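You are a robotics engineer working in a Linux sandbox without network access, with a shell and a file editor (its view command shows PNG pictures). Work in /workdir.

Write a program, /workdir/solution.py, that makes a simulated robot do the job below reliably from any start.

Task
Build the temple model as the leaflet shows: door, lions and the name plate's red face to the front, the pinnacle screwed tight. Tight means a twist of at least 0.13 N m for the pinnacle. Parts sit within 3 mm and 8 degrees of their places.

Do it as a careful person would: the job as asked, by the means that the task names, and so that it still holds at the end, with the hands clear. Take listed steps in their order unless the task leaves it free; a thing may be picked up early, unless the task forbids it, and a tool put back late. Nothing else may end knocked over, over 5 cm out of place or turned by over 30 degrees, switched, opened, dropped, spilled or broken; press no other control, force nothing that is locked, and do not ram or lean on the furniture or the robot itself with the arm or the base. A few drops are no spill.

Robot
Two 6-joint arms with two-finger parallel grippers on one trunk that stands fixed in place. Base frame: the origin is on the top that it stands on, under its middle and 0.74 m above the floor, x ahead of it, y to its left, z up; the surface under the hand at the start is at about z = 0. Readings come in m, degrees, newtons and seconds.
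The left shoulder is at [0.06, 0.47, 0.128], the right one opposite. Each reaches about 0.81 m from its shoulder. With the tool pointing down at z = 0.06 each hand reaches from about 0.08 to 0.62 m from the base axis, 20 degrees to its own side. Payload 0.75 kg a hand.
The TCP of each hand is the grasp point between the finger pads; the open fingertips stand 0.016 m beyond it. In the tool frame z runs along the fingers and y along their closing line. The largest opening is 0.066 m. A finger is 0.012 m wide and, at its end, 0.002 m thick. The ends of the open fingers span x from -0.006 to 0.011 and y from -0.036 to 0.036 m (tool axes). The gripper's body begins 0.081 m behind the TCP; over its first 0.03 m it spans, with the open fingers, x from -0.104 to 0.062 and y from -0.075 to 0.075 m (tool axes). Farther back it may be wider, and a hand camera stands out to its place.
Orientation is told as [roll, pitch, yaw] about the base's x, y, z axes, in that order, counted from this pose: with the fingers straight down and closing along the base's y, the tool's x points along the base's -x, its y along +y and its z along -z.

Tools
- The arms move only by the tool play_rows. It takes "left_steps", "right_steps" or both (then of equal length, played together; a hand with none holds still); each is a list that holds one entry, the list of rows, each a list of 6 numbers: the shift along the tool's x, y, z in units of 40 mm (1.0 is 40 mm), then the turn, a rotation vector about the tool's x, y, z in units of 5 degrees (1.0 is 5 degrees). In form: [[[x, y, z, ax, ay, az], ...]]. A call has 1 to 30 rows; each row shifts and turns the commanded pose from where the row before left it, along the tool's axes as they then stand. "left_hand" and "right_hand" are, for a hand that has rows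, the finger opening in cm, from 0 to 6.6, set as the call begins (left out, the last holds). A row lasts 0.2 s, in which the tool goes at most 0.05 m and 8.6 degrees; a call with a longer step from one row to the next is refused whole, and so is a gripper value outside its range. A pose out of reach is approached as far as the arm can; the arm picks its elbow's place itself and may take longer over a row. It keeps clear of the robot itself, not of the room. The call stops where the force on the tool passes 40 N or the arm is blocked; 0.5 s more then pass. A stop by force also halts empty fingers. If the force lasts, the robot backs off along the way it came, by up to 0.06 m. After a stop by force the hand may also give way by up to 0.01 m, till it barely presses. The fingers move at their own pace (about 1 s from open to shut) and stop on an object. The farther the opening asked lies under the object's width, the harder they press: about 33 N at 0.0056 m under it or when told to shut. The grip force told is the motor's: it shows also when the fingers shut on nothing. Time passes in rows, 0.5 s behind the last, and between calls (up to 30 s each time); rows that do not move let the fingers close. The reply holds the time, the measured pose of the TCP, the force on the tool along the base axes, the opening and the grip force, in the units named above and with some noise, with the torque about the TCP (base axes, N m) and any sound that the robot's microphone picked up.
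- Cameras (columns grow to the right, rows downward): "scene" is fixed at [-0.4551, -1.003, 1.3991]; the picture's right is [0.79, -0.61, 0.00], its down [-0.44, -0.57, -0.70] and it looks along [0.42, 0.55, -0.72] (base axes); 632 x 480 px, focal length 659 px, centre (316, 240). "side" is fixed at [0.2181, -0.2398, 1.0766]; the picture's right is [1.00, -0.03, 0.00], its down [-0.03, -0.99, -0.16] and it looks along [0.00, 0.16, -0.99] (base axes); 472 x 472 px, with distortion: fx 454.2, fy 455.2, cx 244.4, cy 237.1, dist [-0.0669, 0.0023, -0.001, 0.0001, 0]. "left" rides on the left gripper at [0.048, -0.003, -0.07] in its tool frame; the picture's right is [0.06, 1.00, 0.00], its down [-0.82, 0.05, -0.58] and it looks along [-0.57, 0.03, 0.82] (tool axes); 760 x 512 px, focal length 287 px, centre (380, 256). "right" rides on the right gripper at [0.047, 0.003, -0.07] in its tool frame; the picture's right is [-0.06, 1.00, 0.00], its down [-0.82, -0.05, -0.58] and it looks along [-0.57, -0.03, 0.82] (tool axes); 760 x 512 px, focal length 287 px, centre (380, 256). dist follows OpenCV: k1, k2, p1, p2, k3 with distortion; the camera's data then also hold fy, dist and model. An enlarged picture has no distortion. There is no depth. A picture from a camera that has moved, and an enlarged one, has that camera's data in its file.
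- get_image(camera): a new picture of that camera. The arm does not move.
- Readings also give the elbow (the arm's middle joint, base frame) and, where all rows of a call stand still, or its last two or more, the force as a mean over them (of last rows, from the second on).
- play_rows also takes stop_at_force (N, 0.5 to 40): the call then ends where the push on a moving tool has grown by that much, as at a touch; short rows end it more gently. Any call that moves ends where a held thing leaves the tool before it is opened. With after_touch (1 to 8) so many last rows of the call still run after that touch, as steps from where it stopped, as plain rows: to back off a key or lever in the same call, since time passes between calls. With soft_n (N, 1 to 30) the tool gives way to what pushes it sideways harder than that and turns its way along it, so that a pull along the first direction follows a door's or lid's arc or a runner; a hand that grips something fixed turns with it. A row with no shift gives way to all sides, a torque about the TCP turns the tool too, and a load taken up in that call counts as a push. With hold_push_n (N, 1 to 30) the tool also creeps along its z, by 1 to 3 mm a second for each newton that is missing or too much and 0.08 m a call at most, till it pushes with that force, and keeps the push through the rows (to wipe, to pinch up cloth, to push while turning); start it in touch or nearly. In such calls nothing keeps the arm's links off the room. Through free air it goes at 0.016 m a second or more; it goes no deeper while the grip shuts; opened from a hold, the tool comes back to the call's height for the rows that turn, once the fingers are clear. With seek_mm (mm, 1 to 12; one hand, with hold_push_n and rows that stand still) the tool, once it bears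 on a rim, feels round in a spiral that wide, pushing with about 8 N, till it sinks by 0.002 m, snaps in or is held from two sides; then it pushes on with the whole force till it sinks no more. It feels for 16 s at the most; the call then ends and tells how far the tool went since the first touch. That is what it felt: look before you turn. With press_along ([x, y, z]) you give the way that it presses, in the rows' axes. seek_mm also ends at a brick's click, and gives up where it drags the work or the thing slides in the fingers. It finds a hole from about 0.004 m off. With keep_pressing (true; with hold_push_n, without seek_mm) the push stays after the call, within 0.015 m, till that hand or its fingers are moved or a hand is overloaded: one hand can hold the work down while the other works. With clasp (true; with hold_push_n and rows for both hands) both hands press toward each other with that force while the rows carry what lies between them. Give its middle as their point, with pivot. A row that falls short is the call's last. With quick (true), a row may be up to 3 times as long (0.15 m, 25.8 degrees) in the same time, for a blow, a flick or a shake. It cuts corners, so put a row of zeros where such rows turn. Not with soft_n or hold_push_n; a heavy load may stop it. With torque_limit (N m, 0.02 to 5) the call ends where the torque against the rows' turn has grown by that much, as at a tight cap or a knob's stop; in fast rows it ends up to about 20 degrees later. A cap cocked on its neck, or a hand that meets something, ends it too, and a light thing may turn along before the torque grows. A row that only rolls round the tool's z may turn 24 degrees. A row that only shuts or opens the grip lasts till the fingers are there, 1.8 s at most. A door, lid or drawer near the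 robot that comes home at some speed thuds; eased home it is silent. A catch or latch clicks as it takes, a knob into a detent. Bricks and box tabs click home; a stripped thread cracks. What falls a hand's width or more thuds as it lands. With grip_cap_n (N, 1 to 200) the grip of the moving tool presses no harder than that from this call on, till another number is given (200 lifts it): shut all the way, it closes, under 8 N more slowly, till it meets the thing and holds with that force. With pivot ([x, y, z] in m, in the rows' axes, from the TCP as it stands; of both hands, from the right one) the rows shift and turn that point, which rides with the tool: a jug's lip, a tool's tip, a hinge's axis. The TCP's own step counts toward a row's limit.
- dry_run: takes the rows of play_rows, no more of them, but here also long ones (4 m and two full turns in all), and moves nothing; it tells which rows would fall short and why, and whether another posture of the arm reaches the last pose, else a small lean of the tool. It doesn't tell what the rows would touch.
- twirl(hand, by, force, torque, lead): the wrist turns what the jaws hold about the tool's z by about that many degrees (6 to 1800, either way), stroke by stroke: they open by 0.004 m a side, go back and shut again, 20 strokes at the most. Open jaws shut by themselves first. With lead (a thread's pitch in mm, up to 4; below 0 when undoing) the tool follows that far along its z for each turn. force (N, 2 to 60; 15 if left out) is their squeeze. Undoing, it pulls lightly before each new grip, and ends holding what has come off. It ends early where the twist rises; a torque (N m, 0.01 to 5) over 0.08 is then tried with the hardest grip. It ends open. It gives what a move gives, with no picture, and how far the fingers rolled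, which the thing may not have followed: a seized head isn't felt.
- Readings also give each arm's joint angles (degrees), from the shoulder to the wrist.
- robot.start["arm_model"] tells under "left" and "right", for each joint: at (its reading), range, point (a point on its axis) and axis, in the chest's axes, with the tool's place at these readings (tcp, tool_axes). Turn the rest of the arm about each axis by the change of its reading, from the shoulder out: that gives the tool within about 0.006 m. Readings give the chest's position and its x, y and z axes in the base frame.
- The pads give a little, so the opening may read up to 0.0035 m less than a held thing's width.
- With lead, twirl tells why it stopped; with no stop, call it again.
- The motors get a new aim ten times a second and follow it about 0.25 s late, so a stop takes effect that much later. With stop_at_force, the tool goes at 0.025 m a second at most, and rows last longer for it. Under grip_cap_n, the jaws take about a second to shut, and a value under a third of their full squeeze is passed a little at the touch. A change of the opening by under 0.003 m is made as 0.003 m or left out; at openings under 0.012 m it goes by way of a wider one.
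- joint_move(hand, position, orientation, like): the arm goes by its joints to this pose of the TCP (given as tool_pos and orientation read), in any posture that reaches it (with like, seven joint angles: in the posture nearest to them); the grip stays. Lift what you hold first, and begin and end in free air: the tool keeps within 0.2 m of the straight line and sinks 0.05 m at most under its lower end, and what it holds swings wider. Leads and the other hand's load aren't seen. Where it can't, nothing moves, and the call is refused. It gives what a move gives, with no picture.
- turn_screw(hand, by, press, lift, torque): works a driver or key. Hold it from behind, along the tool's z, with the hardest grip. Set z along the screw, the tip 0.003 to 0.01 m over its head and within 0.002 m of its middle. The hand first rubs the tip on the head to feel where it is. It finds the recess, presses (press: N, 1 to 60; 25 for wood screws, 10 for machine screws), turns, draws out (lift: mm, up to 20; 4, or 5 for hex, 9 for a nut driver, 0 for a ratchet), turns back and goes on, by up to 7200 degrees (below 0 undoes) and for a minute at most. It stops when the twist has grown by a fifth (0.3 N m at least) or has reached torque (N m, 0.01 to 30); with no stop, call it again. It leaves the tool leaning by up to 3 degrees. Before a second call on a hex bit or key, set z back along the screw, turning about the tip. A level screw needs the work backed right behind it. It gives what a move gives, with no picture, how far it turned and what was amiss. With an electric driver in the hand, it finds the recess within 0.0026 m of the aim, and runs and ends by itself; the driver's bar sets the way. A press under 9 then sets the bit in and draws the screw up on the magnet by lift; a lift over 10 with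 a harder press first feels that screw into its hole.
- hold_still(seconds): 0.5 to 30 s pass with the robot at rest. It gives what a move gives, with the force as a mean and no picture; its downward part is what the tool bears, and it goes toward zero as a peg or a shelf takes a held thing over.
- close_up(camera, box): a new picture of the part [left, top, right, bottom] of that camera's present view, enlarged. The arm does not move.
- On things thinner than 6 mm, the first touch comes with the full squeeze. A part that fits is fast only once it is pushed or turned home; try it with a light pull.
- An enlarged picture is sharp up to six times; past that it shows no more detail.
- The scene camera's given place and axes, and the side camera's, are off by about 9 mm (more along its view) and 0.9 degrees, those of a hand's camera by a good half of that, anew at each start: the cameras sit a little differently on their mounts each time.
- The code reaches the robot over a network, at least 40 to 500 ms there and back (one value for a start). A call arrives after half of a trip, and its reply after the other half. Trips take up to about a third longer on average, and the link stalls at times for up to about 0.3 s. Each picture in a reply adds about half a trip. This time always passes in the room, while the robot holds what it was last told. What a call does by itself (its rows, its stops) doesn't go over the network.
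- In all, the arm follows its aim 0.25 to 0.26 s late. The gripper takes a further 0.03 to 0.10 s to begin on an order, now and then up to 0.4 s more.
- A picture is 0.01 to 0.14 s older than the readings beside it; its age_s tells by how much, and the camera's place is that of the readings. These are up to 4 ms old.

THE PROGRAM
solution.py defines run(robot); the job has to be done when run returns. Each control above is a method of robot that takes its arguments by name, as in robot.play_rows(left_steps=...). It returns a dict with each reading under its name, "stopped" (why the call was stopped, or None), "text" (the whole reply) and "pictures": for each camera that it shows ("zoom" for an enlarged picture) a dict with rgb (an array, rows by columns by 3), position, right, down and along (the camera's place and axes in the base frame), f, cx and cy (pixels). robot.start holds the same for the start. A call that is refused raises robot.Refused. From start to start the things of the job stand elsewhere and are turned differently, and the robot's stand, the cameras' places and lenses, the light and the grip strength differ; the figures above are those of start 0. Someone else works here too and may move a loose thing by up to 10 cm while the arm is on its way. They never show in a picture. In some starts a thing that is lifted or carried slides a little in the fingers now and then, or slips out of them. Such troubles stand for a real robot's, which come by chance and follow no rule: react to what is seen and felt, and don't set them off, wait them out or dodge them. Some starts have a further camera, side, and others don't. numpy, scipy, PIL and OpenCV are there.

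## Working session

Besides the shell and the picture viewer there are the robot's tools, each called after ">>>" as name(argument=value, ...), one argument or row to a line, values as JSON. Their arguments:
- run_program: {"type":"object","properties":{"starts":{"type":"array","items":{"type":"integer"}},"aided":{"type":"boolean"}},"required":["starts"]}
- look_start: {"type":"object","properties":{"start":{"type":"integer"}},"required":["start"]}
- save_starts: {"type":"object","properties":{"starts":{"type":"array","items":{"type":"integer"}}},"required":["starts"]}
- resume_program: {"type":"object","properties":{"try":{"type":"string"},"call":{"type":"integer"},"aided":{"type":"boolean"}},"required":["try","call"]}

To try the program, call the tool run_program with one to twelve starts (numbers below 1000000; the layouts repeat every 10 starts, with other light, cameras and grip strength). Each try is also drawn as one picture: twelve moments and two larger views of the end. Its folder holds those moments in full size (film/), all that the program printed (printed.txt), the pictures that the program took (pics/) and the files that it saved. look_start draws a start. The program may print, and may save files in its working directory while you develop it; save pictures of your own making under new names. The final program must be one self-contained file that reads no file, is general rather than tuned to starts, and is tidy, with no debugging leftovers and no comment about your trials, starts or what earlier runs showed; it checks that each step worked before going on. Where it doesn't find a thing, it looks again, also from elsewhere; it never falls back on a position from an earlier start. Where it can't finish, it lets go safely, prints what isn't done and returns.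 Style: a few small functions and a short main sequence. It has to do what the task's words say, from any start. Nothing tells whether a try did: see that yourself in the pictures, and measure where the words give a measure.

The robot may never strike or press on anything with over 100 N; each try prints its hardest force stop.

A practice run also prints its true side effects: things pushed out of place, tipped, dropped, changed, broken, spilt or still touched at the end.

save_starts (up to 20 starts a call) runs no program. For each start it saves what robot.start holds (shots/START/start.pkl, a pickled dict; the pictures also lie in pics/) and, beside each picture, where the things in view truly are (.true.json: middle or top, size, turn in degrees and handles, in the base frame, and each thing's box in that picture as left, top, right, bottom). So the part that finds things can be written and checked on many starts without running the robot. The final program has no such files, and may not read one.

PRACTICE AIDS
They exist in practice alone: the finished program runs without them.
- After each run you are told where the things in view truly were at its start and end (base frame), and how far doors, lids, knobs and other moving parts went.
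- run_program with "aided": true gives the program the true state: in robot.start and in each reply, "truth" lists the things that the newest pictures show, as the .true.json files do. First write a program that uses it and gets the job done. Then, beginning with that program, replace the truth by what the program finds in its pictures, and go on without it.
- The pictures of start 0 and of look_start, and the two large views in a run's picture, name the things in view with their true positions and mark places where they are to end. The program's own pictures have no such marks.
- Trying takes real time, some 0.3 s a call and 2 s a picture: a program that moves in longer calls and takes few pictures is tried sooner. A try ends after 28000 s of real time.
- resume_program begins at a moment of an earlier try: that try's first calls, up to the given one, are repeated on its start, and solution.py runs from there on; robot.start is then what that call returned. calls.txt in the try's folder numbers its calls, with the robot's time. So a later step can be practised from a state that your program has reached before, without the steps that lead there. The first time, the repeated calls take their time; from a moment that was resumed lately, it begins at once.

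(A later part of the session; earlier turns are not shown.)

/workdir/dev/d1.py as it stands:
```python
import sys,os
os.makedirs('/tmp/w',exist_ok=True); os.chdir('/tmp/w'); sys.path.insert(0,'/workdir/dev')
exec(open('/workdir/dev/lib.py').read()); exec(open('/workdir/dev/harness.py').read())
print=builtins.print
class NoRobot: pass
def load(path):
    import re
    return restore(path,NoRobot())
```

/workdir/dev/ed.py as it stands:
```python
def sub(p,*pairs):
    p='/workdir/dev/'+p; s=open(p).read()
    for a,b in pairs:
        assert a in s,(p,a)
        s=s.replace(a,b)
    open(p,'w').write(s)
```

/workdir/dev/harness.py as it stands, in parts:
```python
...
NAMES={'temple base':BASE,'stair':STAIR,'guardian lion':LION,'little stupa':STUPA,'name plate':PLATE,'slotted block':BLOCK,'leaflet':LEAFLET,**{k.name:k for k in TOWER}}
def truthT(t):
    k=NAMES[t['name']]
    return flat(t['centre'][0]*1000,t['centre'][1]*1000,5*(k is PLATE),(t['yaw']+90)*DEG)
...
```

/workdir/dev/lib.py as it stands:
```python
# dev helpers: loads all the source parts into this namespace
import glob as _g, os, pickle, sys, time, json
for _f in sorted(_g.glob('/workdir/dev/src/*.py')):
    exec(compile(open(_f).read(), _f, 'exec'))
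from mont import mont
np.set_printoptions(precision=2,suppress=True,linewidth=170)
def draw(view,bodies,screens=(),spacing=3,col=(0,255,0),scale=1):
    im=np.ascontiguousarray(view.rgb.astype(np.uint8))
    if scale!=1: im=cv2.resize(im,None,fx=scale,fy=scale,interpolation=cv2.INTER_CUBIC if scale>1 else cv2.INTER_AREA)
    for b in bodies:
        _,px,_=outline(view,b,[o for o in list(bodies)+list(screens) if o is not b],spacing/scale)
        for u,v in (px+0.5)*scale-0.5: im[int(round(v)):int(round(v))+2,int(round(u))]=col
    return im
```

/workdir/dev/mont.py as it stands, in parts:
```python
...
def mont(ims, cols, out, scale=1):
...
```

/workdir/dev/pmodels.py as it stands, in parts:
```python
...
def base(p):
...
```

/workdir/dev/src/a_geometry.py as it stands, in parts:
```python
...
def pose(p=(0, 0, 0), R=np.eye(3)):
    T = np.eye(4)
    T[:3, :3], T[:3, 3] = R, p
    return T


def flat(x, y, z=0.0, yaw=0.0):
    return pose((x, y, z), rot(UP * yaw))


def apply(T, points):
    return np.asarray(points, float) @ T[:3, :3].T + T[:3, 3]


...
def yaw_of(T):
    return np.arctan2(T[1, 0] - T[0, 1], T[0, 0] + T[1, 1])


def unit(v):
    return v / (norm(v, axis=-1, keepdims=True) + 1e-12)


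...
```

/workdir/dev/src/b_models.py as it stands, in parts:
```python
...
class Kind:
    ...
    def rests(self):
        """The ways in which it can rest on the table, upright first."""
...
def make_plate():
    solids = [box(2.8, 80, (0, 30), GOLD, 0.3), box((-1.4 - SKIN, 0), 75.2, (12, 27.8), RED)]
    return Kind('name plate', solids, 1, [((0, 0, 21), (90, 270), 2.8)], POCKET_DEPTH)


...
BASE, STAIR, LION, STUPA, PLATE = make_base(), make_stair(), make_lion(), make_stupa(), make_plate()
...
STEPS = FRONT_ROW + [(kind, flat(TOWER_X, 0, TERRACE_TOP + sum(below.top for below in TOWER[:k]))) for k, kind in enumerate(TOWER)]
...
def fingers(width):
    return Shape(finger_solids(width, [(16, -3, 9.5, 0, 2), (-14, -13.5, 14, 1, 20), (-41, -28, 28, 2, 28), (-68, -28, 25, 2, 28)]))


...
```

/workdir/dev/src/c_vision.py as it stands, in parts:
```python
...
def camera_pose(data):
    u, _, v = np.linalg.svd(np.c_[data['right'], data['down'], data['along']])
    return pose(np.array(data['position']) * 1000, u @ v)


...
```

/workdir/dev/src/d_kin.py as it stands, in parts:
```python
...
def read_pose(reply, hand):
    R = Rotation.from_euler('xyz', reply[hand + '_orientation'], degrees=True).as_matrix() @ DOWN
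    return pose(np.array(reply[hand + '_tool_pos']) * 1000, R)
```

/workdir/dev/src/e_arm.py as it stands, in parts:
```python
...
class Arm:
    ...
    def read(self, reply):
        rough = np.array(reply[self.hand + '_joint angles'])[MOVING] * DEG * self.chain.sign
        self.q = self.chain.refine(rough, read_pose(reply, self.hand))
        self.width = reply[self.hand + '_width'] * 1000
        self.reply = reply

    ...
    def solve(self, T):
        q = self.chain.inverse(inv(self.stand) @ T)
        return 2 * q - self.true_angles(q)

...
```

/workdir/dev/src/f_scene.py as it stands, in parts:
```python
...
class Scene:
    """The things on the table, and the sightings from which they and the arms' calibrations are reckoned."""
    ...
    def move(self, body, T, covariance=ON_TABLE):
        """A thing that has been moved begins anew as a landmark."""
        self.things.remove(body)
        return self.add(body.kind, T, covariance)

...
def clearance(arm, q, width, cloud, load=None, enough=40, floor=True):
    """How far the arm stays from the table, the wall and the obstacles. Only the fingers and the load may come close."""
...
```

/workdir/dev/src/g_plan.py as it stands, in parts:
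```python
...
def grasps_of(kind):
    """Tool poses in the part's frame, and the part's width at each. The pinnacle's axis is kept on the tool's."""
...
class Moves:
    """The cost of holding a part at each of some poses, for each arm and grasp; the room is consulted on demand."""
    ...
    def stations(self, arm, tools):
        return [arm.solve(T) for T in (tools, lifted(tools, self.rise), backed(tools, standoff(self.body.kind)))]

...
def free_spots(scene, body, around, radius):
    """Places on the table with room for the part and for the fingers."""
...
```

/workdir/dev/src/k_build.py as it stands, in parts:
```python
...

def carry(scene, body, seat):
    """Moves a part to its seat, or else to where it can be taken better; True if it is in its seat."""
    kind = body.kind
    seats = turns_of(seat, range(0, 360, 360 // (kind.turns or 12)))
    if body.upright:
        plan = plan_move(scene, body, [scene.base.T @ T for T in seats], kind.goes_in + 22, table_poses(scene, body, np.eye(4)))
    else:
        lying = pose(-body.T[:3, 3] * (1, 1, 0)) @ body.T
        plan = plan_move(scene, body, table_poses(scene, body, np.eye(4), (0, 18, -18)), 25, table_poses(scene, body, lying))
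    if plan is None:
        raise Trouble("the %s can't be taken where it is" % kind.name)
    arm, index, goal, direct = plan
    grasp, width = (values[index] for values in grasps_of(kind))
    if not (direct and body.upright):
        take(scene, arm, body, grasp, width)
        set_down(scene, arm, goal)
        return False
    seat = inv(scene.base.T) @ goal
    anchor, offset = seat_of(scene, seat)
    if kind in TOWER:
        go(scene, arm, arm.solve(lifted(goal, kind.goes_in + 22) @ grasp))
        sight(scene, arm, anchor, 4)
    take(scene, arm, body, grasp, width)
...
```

```bash
cd /workdir/runs; grep "SLID\|LOOKED" 020_*/log.txt | sed 's/020_start//; s/.log.txt//; s/ r=[0-9]*//' | cut -c1-200; sed -n '/CHECKPOINT.*step 12/,/CHECKPOINT.*step 13/p' 020_start46/log.txt | grep -v "grip\|front\|  go\|  measure\|LOAD" | cut -c1-130
```

```text
40:[119 t=258] LOOKED_FOR leaflet [695. -62.   0.] found [ 592. -180.    0.] 3 0 truth [('leafl', [0.589, -0.181, 0.133], -86.0, 0)]
41:[152 t=286] LOOKED_FOR lion [163.  51. 104.] found [184.  27.  11.] 6 91 truth [('guard', [0.214, 0.031, 0.011], -82.0, 91), ('guard', [0.264, -0.11, 0.037], -90.0, 0)]
41:[188 t=360]   SLID lion [ 0.11  0.03 -2.61 -0.31  0.09 -0.05]
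41:[479 t=841] LOOKED_FOR small roof [ 549. -528.   31.] found [ 547. -526.    0.] 32 0 truth [('small', [0.552, -0.525, 0.013], 122.0, 0)]
42:[137 t=264]   SLID lion [-0.06  0.7  -0.3   2.43  0.18 -0.06]
42:[418 t=774] LOOKED_FOR small roof [ 437. -461.   12.] found [ 428. -527.    0.] 44 0 truth [('small', [0.433, -0.524, 0.013], -45.0, 0)]
43:[239 t=502]   SLID name plate [  0.72  -1.24 -13.2   -0.63  -2.34   0.02]
43:[242 t=508]   SLID name plate [ 0.22  0.64  1.8   4.21 -0.53  0.13]
43:[292 t=581]   SLID name plate [-0.17 -1.23 -3.84  0.57  0.67 -0.08]
43:[449 t=880] LOOKED_FOR small roof [ 458. -541.   12.] found [ 433. -482.    0.] 18 0 truth [('small', [0.437, -0.482, 0.013], -163.0, 0)]
44:[90 t=178] LOOKED_FOR leaflet [ 548. -135.    0.] found [ 612. -238.    0.] 7 0 truth [('leafl', [0.608, -0.242, 0.133], -84.0, 0)]
46:[315 t=610] LOOKED_FOR large roof [ 242. -374.   14.] found [ 251. -403.    0.] 0 0 truth [('large', [0.254, -0.401, 0.015], 92.0, 0)]
46:[327 t=631]   SLID large roof [-0.15 -0.07 -3.82 -0.06  0.26  0.06]
46:[353 t=677]   SLID middle storey [ -0.25  -0.05 -11.72  -0.03   0.52  -0.13]
46:[445 t=835]   SLID small roof [ 0.17 -0.28 -3.6  -0.43  0.13 -0.09]
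46:[509 t=941]   SLID pinnacle [-2.13  2.61 -0.03  0.38 -0.07 -1.19]
46:[522 t=964]   SLID pinnacle [-1.23 -0.7   0.24 -2.88  5.35 -0.66]
46:[562 t=1024]   SLID pinnacle [-0.79 -0.44  0.42 -1.98  3.56 -0.07]
47:[221 t=454]   SLID name plate [  0.44  -7.69  -8.76 -12.55  -0.32  -0.82]
48:[281 t=488]   SLID name plate [  0.16  -2.97  -3.52 -13.18   0.99   0.76]
48:[366 t=626]   SLID middle storey [-0.02  0.03 -2.14  0.08  0.03  0.03]
48:[388 t=665]   SLID middle storey [ 0.17  0.21 -6.61  0.42  0.21  0.21]
48:[468 t=783]   SLID small roof [-0.02  0.14 -4.17  0.21 -0.12 -0.15]
[485 t=898 r=1167] CHECKPOINT 485 step 12 lotus ring
[486 t=899 r=1169] PLAN pinnacle [ 199. -486.    0.] ('right', 'lean', 25, array([ 363., -153.,  230.]), True)
[489 t=909 r=1180]   fit 153 measure small_roof right m=0.88 [ 0.57  0.02  3.37  0.68  0.35 -0.05]
[492 t=918 r=1191]   fit 154 measure pinnacle right m=0.75 [ 0.63  0.61  0.91  0.34 -0.56  0.05]
[503 t=934 r=1207]   settle False 10 [ 2.37 -0.7  -1.78  0.05 -0.95  0.9 ]
[507 t=940 r=1212]   settle False 3 [ 4.52 -0.08 -3.69  0.49 -2.02  0.55]
[509 t=941 r=1216]   fit 155 look_at_load pinnacle right m=0.77 s=0.61 [-2.13  2.62 -0.03  0.38 -0.07 -1.19]
[509 t=941 r=1216]   fit 156 look_at_load pinnacle right m=0.34 [-1.31 -0.25 -0.38 -0.06 -0.24  0.56]
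[509 t=941 r=1216]   SLID pinnacle [-2.13  2.61 -0.03  0.38 -0.07 -1.19]
[513 t=951 r=1231]   fit 157 look_at_load pinnacle right m=0.72 s=0.73 [ 0.1  -0.04 -0.06  0.08 -0.16  0.02]
[513 t=951 r=1231]   fit 158 look_at_load pinnacle right m=0.50 [ 0.13  0.33  3.38  0.77 -0.34 -0.25]
[514 t=951 r=1233]   fit 159 measure small_roof right m=0.62 [-0.65 -0.02  0.39  0.64  0.21  0.92]
[514 t=951 r=1233]   fit 160 measure small_roof right m=0.65 s=0.68 [ 0.46 -0.09  2.34  0.45  0.33 -0.03]
[518 t=959 r=1241]   settle False 3 [-4.17  0.29 -0.53  0.02 -1.91  0.26]
[520 t=962 r=1251]  enter [10.85  0.1  -2.3  -0.32  1.89 -0.94] F [7.1, 6.6, 9.4]
[522 t=964 r=1257]   fit 161 look_at_load pinnacle right m=0.78 s=0.67 [-1.22 -0.7   0.25 -2.89  5.35 -0.69]
[522 t=964 r=1257]   fit 162 look_at_load pinnacle right m=0.77 [ 0.84  0.41 -0.88  1.68 -2.74  0.01]
[522 t=964 r=1257]   SLID pinnacle [-1.23 -0.7   0.24 -2.88  5.35 -0.66]
[526 t=970 r=1266]   settle False 3 [-4.21  0.18 -2.82  0.49 -1.36 -0.01]
[528 t=974 r=1279]  enter [ 9.93  1.33 -1.58 -0.72  1.13 -0.66] F [6.2, 7.1, 10.0]
[530 t=976 r=1284]   fit 163 look_at_load pinnacle right m=0.78 s=0.74 [-0.28 -0.1   0.25 -0.36  0.98 -0.03]
[530 t=976 r=1284]   fit 164 look_at_load pinnacle right m=0.41 [-0.04 -0.03  0.59  0.04 -0.11 -0.  ]
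[534 t=982 r=1292]   settle False 3 [-2.62  1.61 -2.13  0.28 -1.5  -0.11]
[536 t=986 r=1304]  enter [ 6.69 -0.02 -1.13 -0.1   1.4  -0.39] F [6.4, 6.9, 7.6]
[538 t=988 r=1309]   fit 165 look_at_load pinnacle right m=0.79 s=0.76 [-0.04  0.02  0.06  0.05  0.15  0.  ]
[538 t=988 r=1309]   fit 166 look_at_load pinnacle right m=0.51 [-0.6   0.13 -1.05 -0.98  3.06 -0.44]
[542 t=994 r=1320]   settle False 3 [-2.85 -0.2  -3.29 -1.05 -1.19  0.32]
[544 t=998 r=1333]  enter [ 4.5   3.26 -0.82  1.23  1.12 -0.12] F [6.8, 7.6, 8.6]
[546 t=999 r=1339]   fit 167 look_at_load pinnacle right m=0.80 s=0.73 [-0.25 -0.09  0.16 -0.35  0.86 -0.02]
[546 t=999 r=1339]   fit 168 look_at_load pinnacle right m=0.80 [ 0.08  0.09  0.13  0.57 -0.76  0.01]
[550 t=1006 r=1347]   settle False 3 [-2.24  0.11 -4.47 -0.23 -1.21 -0.11]
[552 t=1009 r=1357]  enter [ 3.88  4.02 -0.76  0.32  1.44  0.37] F [6.7, 8.7, 6.0]
[554 t=1011 r=1363]   fit 169 look_at_load pinnacle right m=0.78 s=0.74 [-0.13 -0.02  0.11 -0.09  0.4   0.  ]
[554 t=1011 r=1363]   fit 170 look_at_load pinnacle right m=0.52 [-0.96  0.3   0.66 -1.54  3.14  0.17]
[558 t=1018 r=1373]   settle False 3 [-2.94 -0.08 -4.86 -1.58 -0.34  0.02]
[560 t=1022 r=1384]  enter [ 3.    4.25 -0.68  2.07  0.54  0.07] F [6.6, 8.6, 7.6]
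[562 t=1024 r=1389]   fit 171 look_at_load pinnacle right m=0.81 s=0.78 [-0.79 -0.44  0.42 -1.97  3.56 -0.08]
[562 t=1024 r=1389]   fit 172 look_at_load pinnacle right m=0.57 [ 0.05  0.   -0.69  0.07 -0.38 -0.05]
[562 t=1024 r=1389]   SLID pinnacle [-0.79 -0.44  0.42 -1.98  3.56 -0.07]
[568 t=1033 r=1401]   settle False 5 [-0.83  0.32 -1.84 -0.75 -1.3  -0.55]
[569 t=1034 r=1405]  enter [ 4.22  1.59 -5.21 -0.05  1.57  0.33] F [-1.3, 0.1, 8.9]
[570 t=1036 r=1411]  down [-1.61  1.08 -0.4   0.34 -0.39  0.26] [7.8, 9.9, 4.2]
[574 t=1040 r=1419]   fit 173 measure pinnacle right m=0.80 [-1.32  0.78 -0.27 -0.51  0.25 -0.02]
[574 t=1040 r=1419] SEAT pinnacle True [-1.1   0.69 -0.06 -0.16  0.01  0.03]
[574 t=1040 r=1419] CHECKPOINT 574 step 13 pinnacle
```

```bash
cd /workdir/runs; sed -n '/CHECKPOINT.*step 2/,/CHECKPOINT.*step 4/p' 020_start40/log.txt | grep -v "grip\|front\|  go\|  measure\|LOAD" | cut -c1-130;  sed -n '/CHECKPOINT.*step 13/,$p' 020_start48/log.txt | grep -v "front\|  go\|  measure\|LOAD" | tail -32 | cut -c1-250
```

```text
[195 t=387 r=518] CHECKPOINT 195 step 2 lion
[196 t=389 r=522] PLAN stupa [75. 16.  0.] ('left', 'lean', 35, array([214.,  35.,  11.]), True)
[198 t=397 r=528]   fit 63 measure stupa left m=0.73 [ 0.53  0.21  0.2  -0.12  0.88 -0.17]
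[201 t=402 r=532]   settle True 1 [-0.41 -0.05 -0.51  0.13  0.04 -0.04]
[203 t=404 r=534]   fit 64 look_at_load stupa left m=0.67 s=0.75 [ 0.09 -0.01 -0.05 -0.13  0.35  0.2 ]
[203 t=404 r=534]   fit 65 look_at_load stupa left m=0.67 [-0.68 -0.36  0.14 -0.89  2.32  0.03]
[206 t=410 r=542]   fit 66 look_at_load stupa left m=0.68 s=0.87 [ 0.04 -0.06 -0.09  0.28 -0.02  0.05]
[206 t=410 r=542]   fit 67 look_at_load stupa left m=0.52 [ 0.14 -0.06  0.28 -2.71  0.45  1.11]
[207 t=410 r=543]   fit 68 measure base left m=0.63 [-0.04  0.77  0.02  0.21  0.03 -0.04]
[207 t=410 r=543]   fit 69 measure base left m=0.63 s=0.89 [-0.04  0.77  0.02  0.21  0.03 -0.04]
[218 t=426 r=559]   settle False 10 [-0.19 -0.88  0.82 -0.27 -0.3   0.32]
[219 t=428 r=561]  enter [-0.   -1.1   0.28 -0.4   0.57 -0.24] F [-0.6, 6.5, 16.4]
[221 t=430 r=564]   fit 70 look_at_load stupa left m=0.66 s=0.92 [ 0.01  0.03  0.01 -0.03 -0.07  0.04]
[221 t=430 r=564]   fit 71 look_at_load stupa left m=0.61 [ 0.06  0.67  1.25 -3.97  0.01  0.08]
[230 t=442 r=576]   settle True 8 [ 0.14  0.09  0.09 -0.03 -0.23  0.08]
[231 t=443 r=577]  enter [ 0.23 -0.48 -4.75  0.14  0.47  0.1 ] F [0.2, 3.3, 8.3]
[232 t=445 r=579]  down [ 0.8  -1.54  0.86 -0.45  0.18  0.1 ] [-1.7, 7.2, 16.3]
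[236 t=450 r=584]   fit 72 measure stupa left m=0.37 [ 0.89 -0.81  0.57 -0.48 -0.68 -0.27]
[236 t=450 r=584]   fit 73 measure stupa left m=0.70 s=0.88 [-0.36  1.3   1.12 -0.81 -0.09 -0.3 ]
[236 t=450 r=584] SEAT stupa True [ 0.5  -1.37  0.69  0.07  0.02 -0.3 ]
[236 t=450 r=584] CHECKPOINT 236 step 3 stupa
[237 t=451 r=585] PLAN stupa [524. 206.   0.] ('left', 'lean', 17, array([ 214., -131.,   11.]), True)
[239 t=457 r=590]   fit 74 measure stupa left m=0.75 [-0.39  0.58  0.82  0.28 -0.49  2.01]
[246 t=468 r=597]   settle True 5 [-0.9  -0.18 -0.23 -0.46  0.37 -0.47]
[248 t=469 r=599]   fit 75 look_at_load stupa left m=0.70 s=0.90 [ 0.02 -0.14 -0.02  0.1  -0.28  0.43]
[248 t=469 r=599]   fit 76 look_at_load stupa left m=0.69 [-1.   -0.47  0.8  -0.17  0.25  0.15]
[251 t=477 r=607]   fit 77 look_at_load stupa left m=0.68 s=0.85 [ 0.02 -0.01  0.13 -0.27 -0.08 -0.01]
[251 t=477 r=607]   fit 78 look_at_load stupa left m=0.60 [ 0.08  1.67  1.42 -0.3   0.21  0.3 ]
[252 t=477 r=608]   fit 79 measure base left m=0.74 [ 0.63 -1.4  -0.06  0.23 -0.1   0.21]
[261 t=490 r=620]   settle False 8 [-0.19 -2.62  3.89  0.91  1.13 -0.45]
[262 t=491 r=621]  enter [ 0.15  1.9   0.14 -1.4  -1.37  0.46] F [3.1, -7.5, 11.7]
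[264 t=493 r=624]   fit 80 look_at_load stupa left m=0.70 s=0.87 [-0.03  0.35  0.08  1.07  0.19  0.07]
[264 t=493 r=624]   fit 81 look_at_load stupa left m=0.66 [-0.04  1.02  0.78  0.14  0.27  0.12]
[268 t=499 r=629]   settle False 3 [-0.2  -1.47  1.36 -0.04  0.36  0.12]
[269 t=500 r=631]  enter [ 1.    0.9   0.19 -0.37 -0.69  0.01] F [1.9, -5.8, 13.0]
[271 t=502 r=634]   fit 82 look_at_load stupa left m=0.67 s=0.80 [-0.01  0.11  0.02  0.31  0.1   0.02]
[271 t=502 r=634]   fit 83 look_at_load stupa left m=0.59 [-0.08  1.47  1.57 -1.85  0.34  0.07]
[275 t=508 r=639]   settle False 3 [ 1.56 -1.58 -0.14  0.36  0.13 -0.02]
[276 t=509 r=641]  enter [-1.3   2.91  0.2  -0.65 -0.37  0.01] F [3.9, -12.6, 13.4]
[278 t=511 r=644]   fit 84 look_at_load stupa left m=0.69 s=0.87 [-0.03  0.09  0.08  0.28  0.1   0.  ]
[278 t=511 r=644]   fit 85 look_at_load stupa left m=0.69 [-0.02  1.15  0.36  0.62  0.1   0.01]
[289 t=526 r=658]   settle False 10 [-0.34 -1.13  2.15  0.34  0.68 -0.61]
[290 t=527 r=659]  enter [ 0.8   0.33 -0.1  -1.04 -1.    0.62] F [3.2, -9.3, 11.6]
[292 t=529 r=662]   fit 86 look_at_load stupa left m=0.67 s=0.83 [-0.02  0.43  0.22  1.72  0.1   0.07]
[292 t=529 r=662]   fit 87 look_at_load stupa left m=0.66 [-0.02  1.    0.39  0.29  0.12  0.07]
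[295 t=534 r=666]   settle True 2 [ 0.09 -0.01 -0.21  0.3   0.48 -0.29]
[296 t=535 r=668]  enter [ 0.47 -0.91 -3.56 -0.78 -0.79 -0.1 ] F [0.1, -1.3, 5.8]
[297 t=537 r=670]  down [-0.07 -0.72 -0.07 -0.43 -0.16 -0.22] [-6.1, 19.2, 3.4]
[301 t=541 r=675]   fit 88 measure stupa left m=0.76 [-0.22 -0.57  1.25 -0.88 -0.04 -0.12]
[301 t=541 r=675] SEAT stupa True [-0.13 -0.61  0.34 -0.07 -0.01 -0.02]
[301 t=541 r=675] CHECKPOINT 301 step 4 stupa
[643 t=1101 r=1720]  wind (np.float64(78.09742211856921), False) 0 [0.05 0.01 0.04 0.07 0.03 0.07 0.06 0.09 0.05] [-0.26  0.26 -0.36] [('small', [0.366, -0.15, 0.208], -11.0, 1), ('pinna', [0.367, -0.151, 0.249], -1.0, 1)]
[644 t=1102 r=1723]   grip 36 -> 35.7 0.0
[655 t=1120 r=1738]   settle False 10 [-0.24  0.28  0.34 -0.41 -0.67  0.06]
[656 t=1121 r=1741]   grip 0 -> 21.6 22.7
[664 t=1135 r=1796]  wind (np.float64(79.52524400896024), False) 0 [ 0.05  0.04  0.05  0.01  0.04  0.07  0.03  0.07  0.06  0.09  0.05 -0.01  0.05  0.08  0.03  0.05  0.06  0.07  0.03] [-0.86  0.66 -0.46] [('small', [0.365, -0.15, 0.208], -11.0, 0), ('
[665 t=1136 r=1798]   grip 36 -> 35.7 0.2
[669 t=1146 r=1807]   settle True 3 [-0.23 -0.16  0.56 -0.12 -0.1   0.16]
[670 t=1147 r=1810]   grip 0 -> 22.8 23.3
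[681 t=1165 r=1878]  wind (np.float64(77.27693328893213), False) 0 [0.05 0.06 0.07 0.03 0.07 0.12 0.01 0.02 0.12 0.06 0.18 0.24 0.26 0.22 0.06] [-1.57  1.18  0.14] [('small', [0.367, -0.151, 0.208], -11.0, 3), ('pinna', [0.369, -0.153, 0.249], 101.0,
[682 t=1166 r=1880]   grip 36 -> 35.7 0.0
[684 t=1173 r=1886]   settle True 1 [ 0.02  0.38 -0.86 -0.4  -0.45  0.36]
[685 t=1174 r=1889]   grip 0 -> 21.6 23.3
[688 t=1179 r=1908] STOPPED play_rows stopped in row 5 (right hand): the held thing left the tool; the commanded pose is now the measured one
[689 t=1181 r=1911]   grip 46 -> 46.0 0.1
[692 t=1186 r=1915]   grip 46 -> 46.0 0.1
[693 t=1188 r=1917] PRINT the turning was stopped: stopped in row 5 (right hand): the held thing left the tool; the commanded pose is now the measured one
[694 t=1189 r=1918]   grip 46 -> 46.0 0.0
[697 t=1191 r=1922]   fit 175 measure pinnacle right m=0.74 [-0.85 -0.88 -2.52  0.01  0.4  -0.05]
[701 t=1201 r=1928]   settle True 1 [-0.04  0.37  0.86  0.28 -0.02 -0.04]
[702 t=1202 r=1931]   grip 0 -> 21.6 23.2
[704 t=1206 r=1946]  wind (np.float64(-42.0), True) 0 [0.   0.31 0.3 ] [-0.03  0.27 -1.05] [('small', [0.365, -0.149, 0.208], -17.0, 0), ('pinna', [0.365, -0.149, 0.248], 78.0, 0)]
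[705 t=1206 r=1947]   fit 176 measure small_roof right m=0.12 [-0.27  0.13 -0.1   0.16  0.43  0.16]
[705 t=1206 r=1947]   fit 177 measure small_roof right m=0.88 s=0.64 [-0.83 -0.17 -0.17 -0.16 -0.11  1.39]
[707 t=1209 r=1955]   fit 178 measure small_roof right m=0.20 [-0.42  0.41 -0.14  0.92  0.04 -0.43]
[707 t=1209 r=1956]   fit 179 measure small_roof right m=0.75 s=0.61 [-3.26 -0.67 -0.03 -0.17 -0.13  3.1 ]
[709 t=1210 r=1963]   fit 180 measure small_roof right m=0.50 [-0.9   0.88  0.77 -0.7  -0.87  1.29]
[709 t=1210 r=1964]   fit 181 measure small_roof right m=0.50 s=0.62 [-0.3  -0.79  0.61  0.45 -1.57  2.15]
[711 t=1214 r=1971]   grip 46 -> 46.5 0.0
[714 t=1219 r=1975]   grip 46 -> 46.5 0.1
[716 t=1222 r=1978]   fit 182 measure pinnacle right m=0.78 [-0.78  0.72  1.26 -0.25  0.31  0.05]
[716 t=1222 r=1978] SEAT pinnacle True [-0.27  1.01  0.37 -0.14  0.1   0.04]
[716 t=1222 r=1978] DONE
```

```bash
cd /workdir/dev; ls ../runs/020_start44/*.pkl; cat > /tmp/t.py <<'EOF'
exec(open('/workdir/dev/d1.py').read())
scene=load('/workdir/runs/020_start44/ck_246.pkl')
body=[b for b in scene.things if b.kind is PLATE][0]; kind=PLATE
print([(b.kind.name,b.T[:3,3].round(),round(yaw_of(b.T)/DEG)) for b in scene.things if not b.placed])
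here=Moves(scene,body,[body.T],25)
L=np.r_[0,LEANS,-LEANS]
for a in (0,1):
  arm=scene.arms[a]
  for g in range(len(here.grasps)):
    p=0
    if np.isinf(here.cost[a,p,g]): continue
    cloud=here.clouds[a]; width=here.widths[g]
    at, above, near = here.stations(arm, here.poses[p] @ here.grasps[g])
    own = apply(here.poses[p], kind.shape.cloud)
    per={b.kind.name:round(clearance(arm,at,width+10,np.c_[apply(b.T,b.shape.cloud),np.zeros(len(b.shape.cloud))],floor=False),1) for b in scene.things}
    print(a,g//23,L[g%23],here.cost[a,p,g].round(1),{k:float(v) for k,v in per.items() if v<8},np.array([clearance(arm, q, width + 12, cloud[cloud[:, 2] > here.poses[p][2, 3] + 8], floor=False) for q in (at, above, near)]))
EOF
export OMP_NUM_THREADS=1 OPENBLAS_NUM_THREADS=1; python /tmp/t.py; for s in 40 41 42 43 45 46 47 49; do grep " wind" ../runs/020_start$s/log.txt | tail -1 | sed 's/np.float64//' | cut -c1-170; done
```

```text
../runs/020_start44/ck_108.pkl
../runs/020_start44/ck_133.pkl
../runs/020_start44/ck_176.pkl
../runs/020_start44/ck_196.pkl
../runs/020_start44/ck_245.pkl
../runs/020_start44/ck_246.pkl
../runs/020_start44/ck_90.pkl
[('base', array([ 331., -149.,    0.]), 0), ('large roof', array([ 238., -363.,   -0.]), 84), ('middle roof', array([ 356., -596.,   -0.]), 84), ('small roof', array([ 392., -356.,   -0.]), 75), ('ground storey', array([406., 220.,   0.]), -129), ('middle storey', array([519., 143.,  -0.]), 33), ('top storey', array([233.,  77.,  -0.]), 87), ('slotted block', array([524.,  35.,   0.]), 152), ('pinnacle', array([ 193., -508.,    0.]), -11), ('lotus ring', array([ 469., -505.,    0.]), -10), ('leaflet', array([ 612., -238.,    0.]), 7), ('name plate', array([524.,  35.,   5.]), -30)]
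1 0 -35 1.4 {'slotted block': 5.0, 'leaflet': -18.9, 'name plate': 4.9} [-18.86 -11.01  -3.78]
1 0 -44 2.2 {'slotted block': 5.1, 'leaflet': -17.7, 'name plate': 4.9} [-17.66 -10.84  -0.06]
1 0 -52 4.0 {'base': 4.0, 'slotted block': 4.9, 'leaflet': -17.7, 'name plate': 4.9} [-17.66 -10.77  -0.52]
1 1 35 1.4 {'slotted block': 5.8, 'leaflet': -18.9, 'name plate': 4.9} [-18.86 -11.01  -3.78]
1 1 44 2.2 {'base': -5.9, 'slotted block': 5.8, 'leaflet': -17.7, 'name plate': 4.9} [-17.66  -9.49   0.17]
1 1 52 4.1 {'base': -15.2, 'slotted block': 5.7, 'leaflet': -16.0, 'name plate': 4.9} [-16.   -10.77 -12.02]
[694 t=1259 r=1871]  wind ((51.996100679389976), True) 0 [ 0.03  0.04 -0.    0.01  0.    0.06 -0.01  0.04  0.04 -0.01  0.05  0.01  0.05  0.04  0.02  0.1   0.26  0.33] [ 0
[677 t=1211 r=1918]  wind ((29.925816604895196), True) 0 [ 0.05  0.07 -0.02 -0.05  0.22  0.19  0.27  0.28] [0.13 0.9  0.53] [('small', [0.365, -0.15, 0.207], 73.0, 0), ('
[647 t=1204 r=1876]  wind ((38.22381659681995), True) 0 [-0.    0.04  0.04 -0.    0.06  0.04  0.02  0.09  0.2   0.29  0.3 ] [-1.79  0.88 -0.37] [('small', [0.366, -0.149,
[670 t=1323 r=2031]  wind ((11.788961700891502), True) 0 [ 0.03  0.07  0.05  0.07 -0.    0.06  0.05  0.12  0.25  0.28  0.36] [ 0.1   0.04 -0.77] [('small', [0.365, -0.15,
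[670 t=1348 r=2148]  wind ((9.720900658454173), True) 8 [0.07 0.08 0.14 0.16 0.22 0.13 0.18 0.26 0.33 0.29] [0.   0.15 0.07] [('small', [0.365, -0.049, 0.207], -17.0, 0),
[718 t=1329 r=2092]  wind ((48.934960772052115), True) 0 [0.03 0.1  0.03 0.03 0.05 0.01 0.04 0.11 0.16 0.2  0.2  0.27 0.29] [0.39 1.55 5.86] [('small', [0.364, -0.15, 0.2
[677 t=1381 r=2164]  wind ((15.743250127001568), True) 8 [0.09 0.09 0.05 0.05 0.04 0.12 0.17 0.17 0.23 0.32 0.34] [0.27 0.68 0.42] [('small', [0.366, -0.049, 0.208], 160.
[705 t=1241 r=2060]  wind ((-4.457825262846981), True) 13 [0.11 0.05 0.2  0.1  0.21 0.22 0.25 0.29 0.41] [-1.56 -0.32  0.65] [('small', [0.365, -0.05, 0.208], 74.0, 0), (
```

View /workdir/runs/020_start44/film.png

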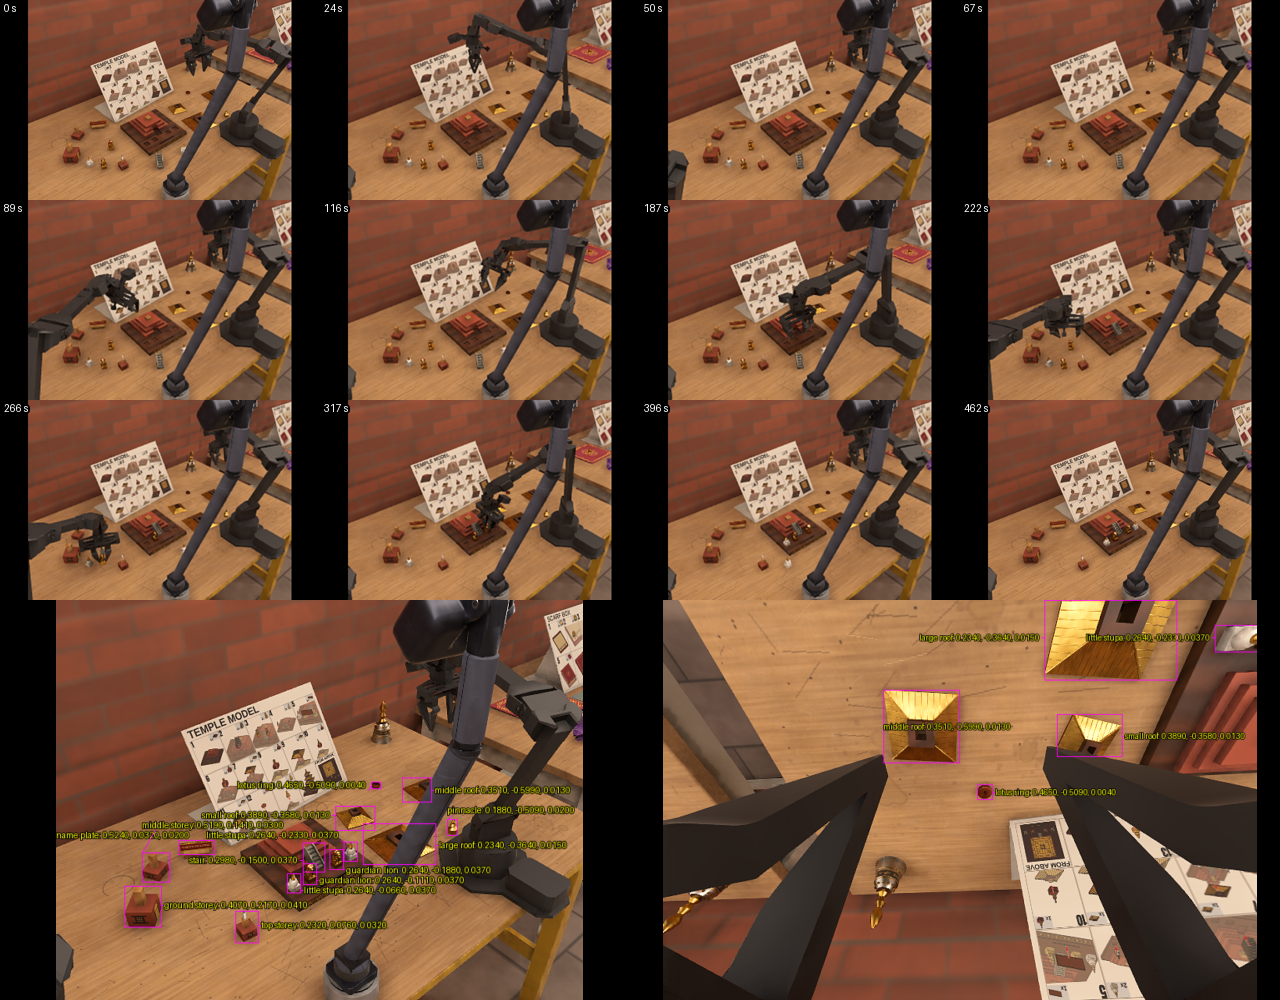

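```bash
cd /workdir; cat > /tmp/t.py <<'EOF'
exec(open('/workdir/dev/d1.py').read())
ims=[]
for n in range(20):
    st=pickle.load(open(f'/workdir/shots/{n}/start.pkl','rb'))
    for cam in ('scene','side'):
        if cam not in st['pictures']: continue
        d=st['pictures'][cam]; C=camera_pose(d)
        for h in ('left','right'):
            T=read_pose(st,h); mid=apply(T,(0,0,-90)); ray=unit(mid-C[:3,3]); L=apply(inv(C),mid); s=d['f']/L[2]
            ims.append((abs(ray@T[:3,0])*s**.5,n,cam,h,T,C,d,s,L))
ims.sort(key=lambda r:-r[0]); out=[]
for sc,n,cam,h,T,C,d,s,L in ims[:8]:
    z=2.0/s; c=L[:2]*s+(d['cx'],d['cy'])
    M=np.array([[z,0,230-c[0]*z],[0,z,260-c[1]*z]])
    im=cv2.warpAffine(np.asarray(d['rgb']),M,(460,520),flags=cv2.INTER_CUBIC); im=(255*(im/255.)**.55).astype(np.uint8)
    def pr(P):
        L=apply(inv(C)@T,P); return (L[:,:2]/L[:,2:]*d['f']+(d['cx'],d['cy']))*z+M[:,2]
    for sol in GRIPPER_BODY[:1]+fingers(66).solids:
        cv2.polylines(im,[cv2.convexHull(pr(sol.points).astype(np.int32))],True,(0,255,0),1)
    out.append(im)
mont(out,4,'/workdir/dev/m.png')
EOF
python /tmp/t.py
```

```text
(no output)
```

View /workdir/dev/m.png

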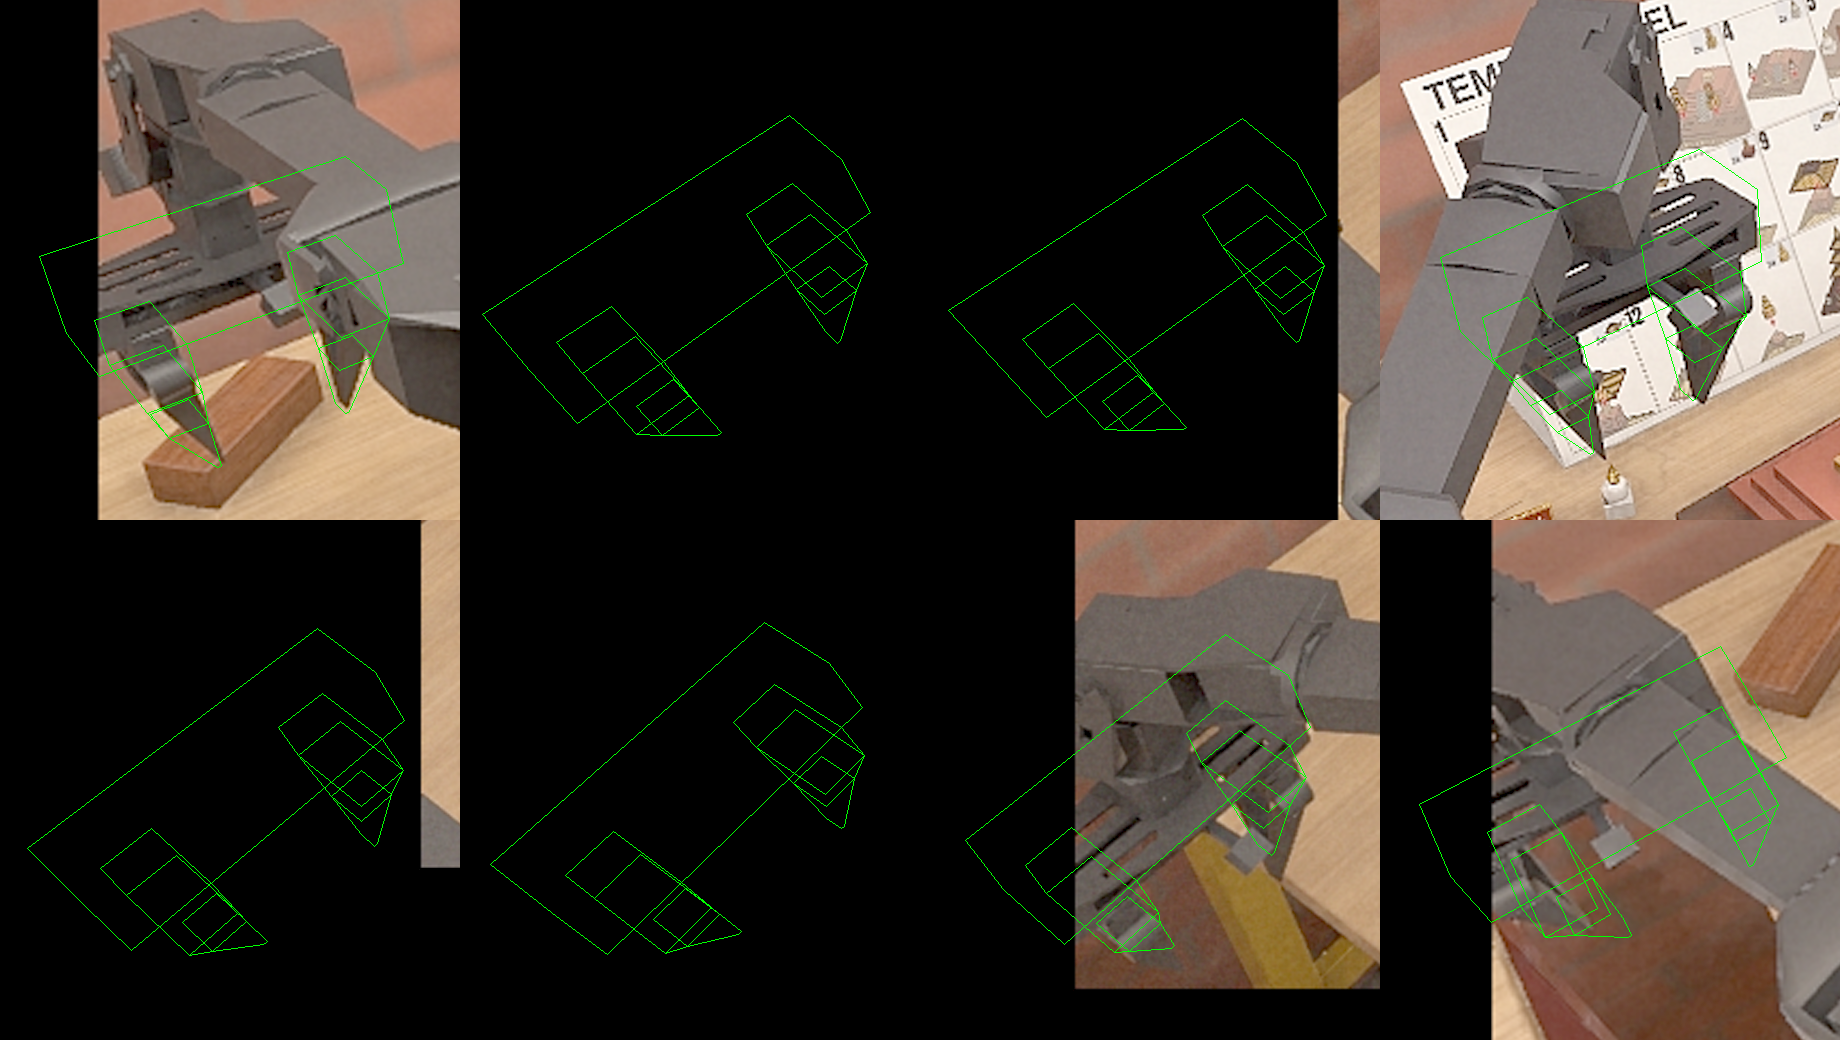

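```bash
cd /workdir/dev; cat s1.py; cat > pl1.py <<'EOF'
# planner feasibility over the layouts, with the target moved
exec(open('/workdir/dev/d1.py').read())
import collections
class R0:
    def __init__(s,st): s.start=st
def layout(n):
    st=pickle.load(open(f'/workdir/shots/{n}/start.pkl','rb')); r=R0(st); scene=Scene([Arm(r,h) for h in('left','right')])
    seen={}
    for f in _g.glob(f'/workdir/shots/{n}/pics/*.true.json'):
        for t in json.load(open(f))['things']: seen[t['name'],tuple(t['centre'])]=t
    for t in seen.values():
        if t['name'] not in NAMES: continue
        k=NAMES[t['name']]; T=truthT(t)
        if t['tilt']>30: T=T@k.rests[1]
        b=scene.add(k,T)
        if k is BASE: scene.base=b
    for a in scene.arms: a.q=a.solve(PARKED[a.hand])
    return scene
_plan=[]
def dry(scene,body,seat):
    chain=[]
    for leg in range(4):
        try: arm,g,goal,direct=next_move(scene,body,seat)
        except Trouble: return chain+['FAIL'],body
        G=grasps_of(body.kind)[0][g]
        chain.append(f"{arm.hand[0]}{round(np.arccos(-(body.T@G)[2,2])/DEG)}>{round(np.arccos(-(goal@G)[2,2])/DEG)}")
        if direct: return chain,body
        body=scene.move(body,flat(*goal[:2,3],0,yaw_of(goal)) if goal[2,2]>.8 else goal)
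    return chain+['LOOP'],body
if __name__=='__main__':
  rng=np.random.default_rng(int(sys.argv[2]))
  for n in eval(sys.argv[1]):
    scene=layout(n); out=[]
    for kind,seat in STEPS:
        loose=[b for b in scene.things if b.kind is kind and not b.placed]
        if not loose: out.append(f'no {kind.name}'); b=scene.add(kind,scene.base.T@seat); b.placed=True; continue
        body=min(loose, key=lambda body: norm(body.middle - apply(scene.base.T, seat[:3, 3])))
        if int(sys.argv[2]) and kind is not PLATE:
            spots=free_spots(scene,body,body.T[:3,3]+rng.normal(size=3)*10,70)
            if len(spots): body=scene.move(body,pose((*(spots[rng.integers(len(spots))]-body.T[:2,3]),0))@body.T)
        at=body.T[:2,3].round()
        chain,body=dry(scene,body,seat)
        if len(chain)>1 or chain==['FAIL'] or int(chain[0].split('>')[1])>30: out.append(f'{kind.name}{at}:'+','.join(chain))
        body=scene.move(body,scene.base.T@seat); body.placed=True
    print(n,'; '.join(out),flush=True)
EOF
cat > _e.py <<'EOF'
from ed import sub
sub('src/k_build.py',
('''def carry(scene, body, seat):
    """Moves a part to its seat, or else to where it can be taken better; True if it is in its seat."""
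    kind = body.kind
''','''def next_move(scene, body, seat):
    """The arm, the grasp and the goal of a part's next move, and whether that goal is its seat."""
    kind = body.kind
'''),
("""    arm, index, goal, direct = plan
    grasp, width = (values[index] for values in grasps_of(kind))
    if not (direct and body.upright):
""",'''    return *plan[:3], plan[3] and body.upright


def carry(scene, body, seat):
    """Moves a part to its seat, or else to where it can be taken better; True if it is in its seat."""
    kind = body.kind
    arm, index, goal, direct = next_move(scene, body, seat)
    grasp, width = (values[index] for values in grasps_of(kind))
    if not direct:
'''))
sub('src/b_models.py',("[((0, 0, 21), (90, 270), 2.8)]","[((0, y, 21), (90, 270), 2.8) for y in (0, -30, 30)]"))
EOF
python _e.py; export OMP_NUM_THREADS=1 OPENBLAS_NUM_THREADS=1; time (python pl1.py "range(10)" 0 > o1.txt & python pl1.py "range(10,20)" 1 > o2.txt; wait); cat o1.txt o2.txt
```

```text
exec(open('/workdir/dev/lib.py').read())
os.makedirs('/tmp/fk',exist_ok=True); os.chdir('/tmp/fk'); exec(open('/workdir/dev/harness.py').read()); SAVE[0]=False; os.chdir('/workdir')
print=builtins.print
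class Rb:
    def __init__(s,st): s.start=st
def load(n):
    st,rec=pickle.load(open(_g.glob(f'/workdir/runs/01[234]_start{n}/rec.pkl')[-1],'rb'))
    arms=[Arm(Rb(st),h) for h in('left','right')]; V={}
    for tag,h,q,w,d in rec:
        a=arms[h=='right']; a.q=q; a.width=w
        V.setdefault((tag,h),[]).append(View(d,a,a.chain.refine(q,camera_pose(d)@inv(a.mount))))
    return st,arms,V
def calibrated(n):
    st,arms,V=load(n); errs,B=pickle.load(open(f'/workdir/dev/cal_{n}.pkl','rb'))
    for a,e in zip(arms,errs): a.errors=e
    for vs in V.values():
        for v in vs: v.refresh()
    tb=[truthT(t) for t in st['truth'] if t['name']=='temple base'][0]; G=B@inv(tb)
    th={}
    for s in (n,n-10,n-20):
        tr=st['truth'] if s==n else sum([json.load(open(f)) if isinstance(json.load(open(f)),list) else json.load(open(f)).get('things',[]) for f in _g.glob(f'/workdir/shots/{s}/pics/*.true.json')],[])
        for t in tr:
            if t['name'] in NAMES: th.setdefault((t['name'],round(t['centre'][0],2),round(t['centre'][1],2)),t)
    bodies=[]
    for t in th.values():
        b=Body(NAMES[t['name']].shape,G@truthT(t),NAMES[t['name']]); b.t=t
        if not any(o.kind is b.kind and norm(o.T[:3,3]-b.T[:3,3])<20 for o in bodies): bodies.append(b)
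    return st,arms,V,bodies
ALL=(20,21,22,23,25,26,27,28,29)
0 stupa[75. 14.]:l35>35
1 stair[326.  87.]:r35>35; stupa[479. 178.]:l0>0,r0>0; middle storey[403. 260.]:l0>0,r0>0; pinnacle[ 314. -501.]:r0>0,r47>42,r5>5
2 stupa[614.  89.]:l35>35,r5>5; middle storey[343. 196.]:l0>0,r0>0; pinnacle[ 342. -519.]:r0>0,r47>42,r5>5
3 lion[221. 185.]:l0>0,r0>0; stupa[504. 243.]:l0>0,r0>0; name plate[596.  -7.]:l44>44,r0>0
4 lion[280. 138.]:l0>0,r0>0; stupa[328. 177.]:l0>0,r0>0; name plate[524.  32.]:r25>25,r0>0; ground storey[407. 217.]:l0>0,r0>0; middle storey[519. 141.]:l5>5,r0>0; pinnacle[ 188. -509.]:r35>35
5 top storey[255. 247.]:l35>35; pinnacle[ 146. -372.]:r35>35
6 stupa[525. 209.]:l5>5,r0>0; name plate[526.  46.]:l17>17,r0>0; ground storey[497. 140.]:l0>0,r0>0; middle storey[309. 207.]:l0>0,r0>0
7 top storey[424. 257.]:l35>35
8 lion[221. 186.]:l0>0,r0>0; stupa[440. 130.]:l0>0,r0>0; middle storey[377. 163.]:l0>0,r0>0
9 pinnacle[ 226. -371.]:r47>42,r17>17
10 
11 stupa[570.   4.]:l44>44; stupa[476. 179.]:l0>0,r0>0; middle storey[441. 342.]:l0>0,r0>0; pinnacle[ 244. -426.]:FAIL
12 stair[377.  79.]:r35>35; stupa[591. 128.]:l25>25,r0>0; middle storey[343. 161.]:r35>35; pinnacle[ 383. -453.]:r47>42,r5>5
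13 lion[150. 254.]:l0>0,r0>0; stupa[422. 286.]:l0>0,r0>0; name plate[596.  -7.]:l44>44,r0>0Traceback (most recent call last):
  File "/workdir/dev/pl1.py", line 37, in <module>
    body=min(loose, key=lambda body: norm(body.middle - apply(scene.base.T, seat[:3, 3])))
  File "/workdir/dev/pl1.py", line 37, in <lambda>
    body=min(loose, key=lambda body: norm(body.middle - apply(scene.base.T, seat[:3, 3])))
                                                              ^^^^^^^^^^^^
AttributeError: 'NoneType' object has no attribute 'T'

real	1m3.535s
user	1m53.698s
sys	0m1.313s
```

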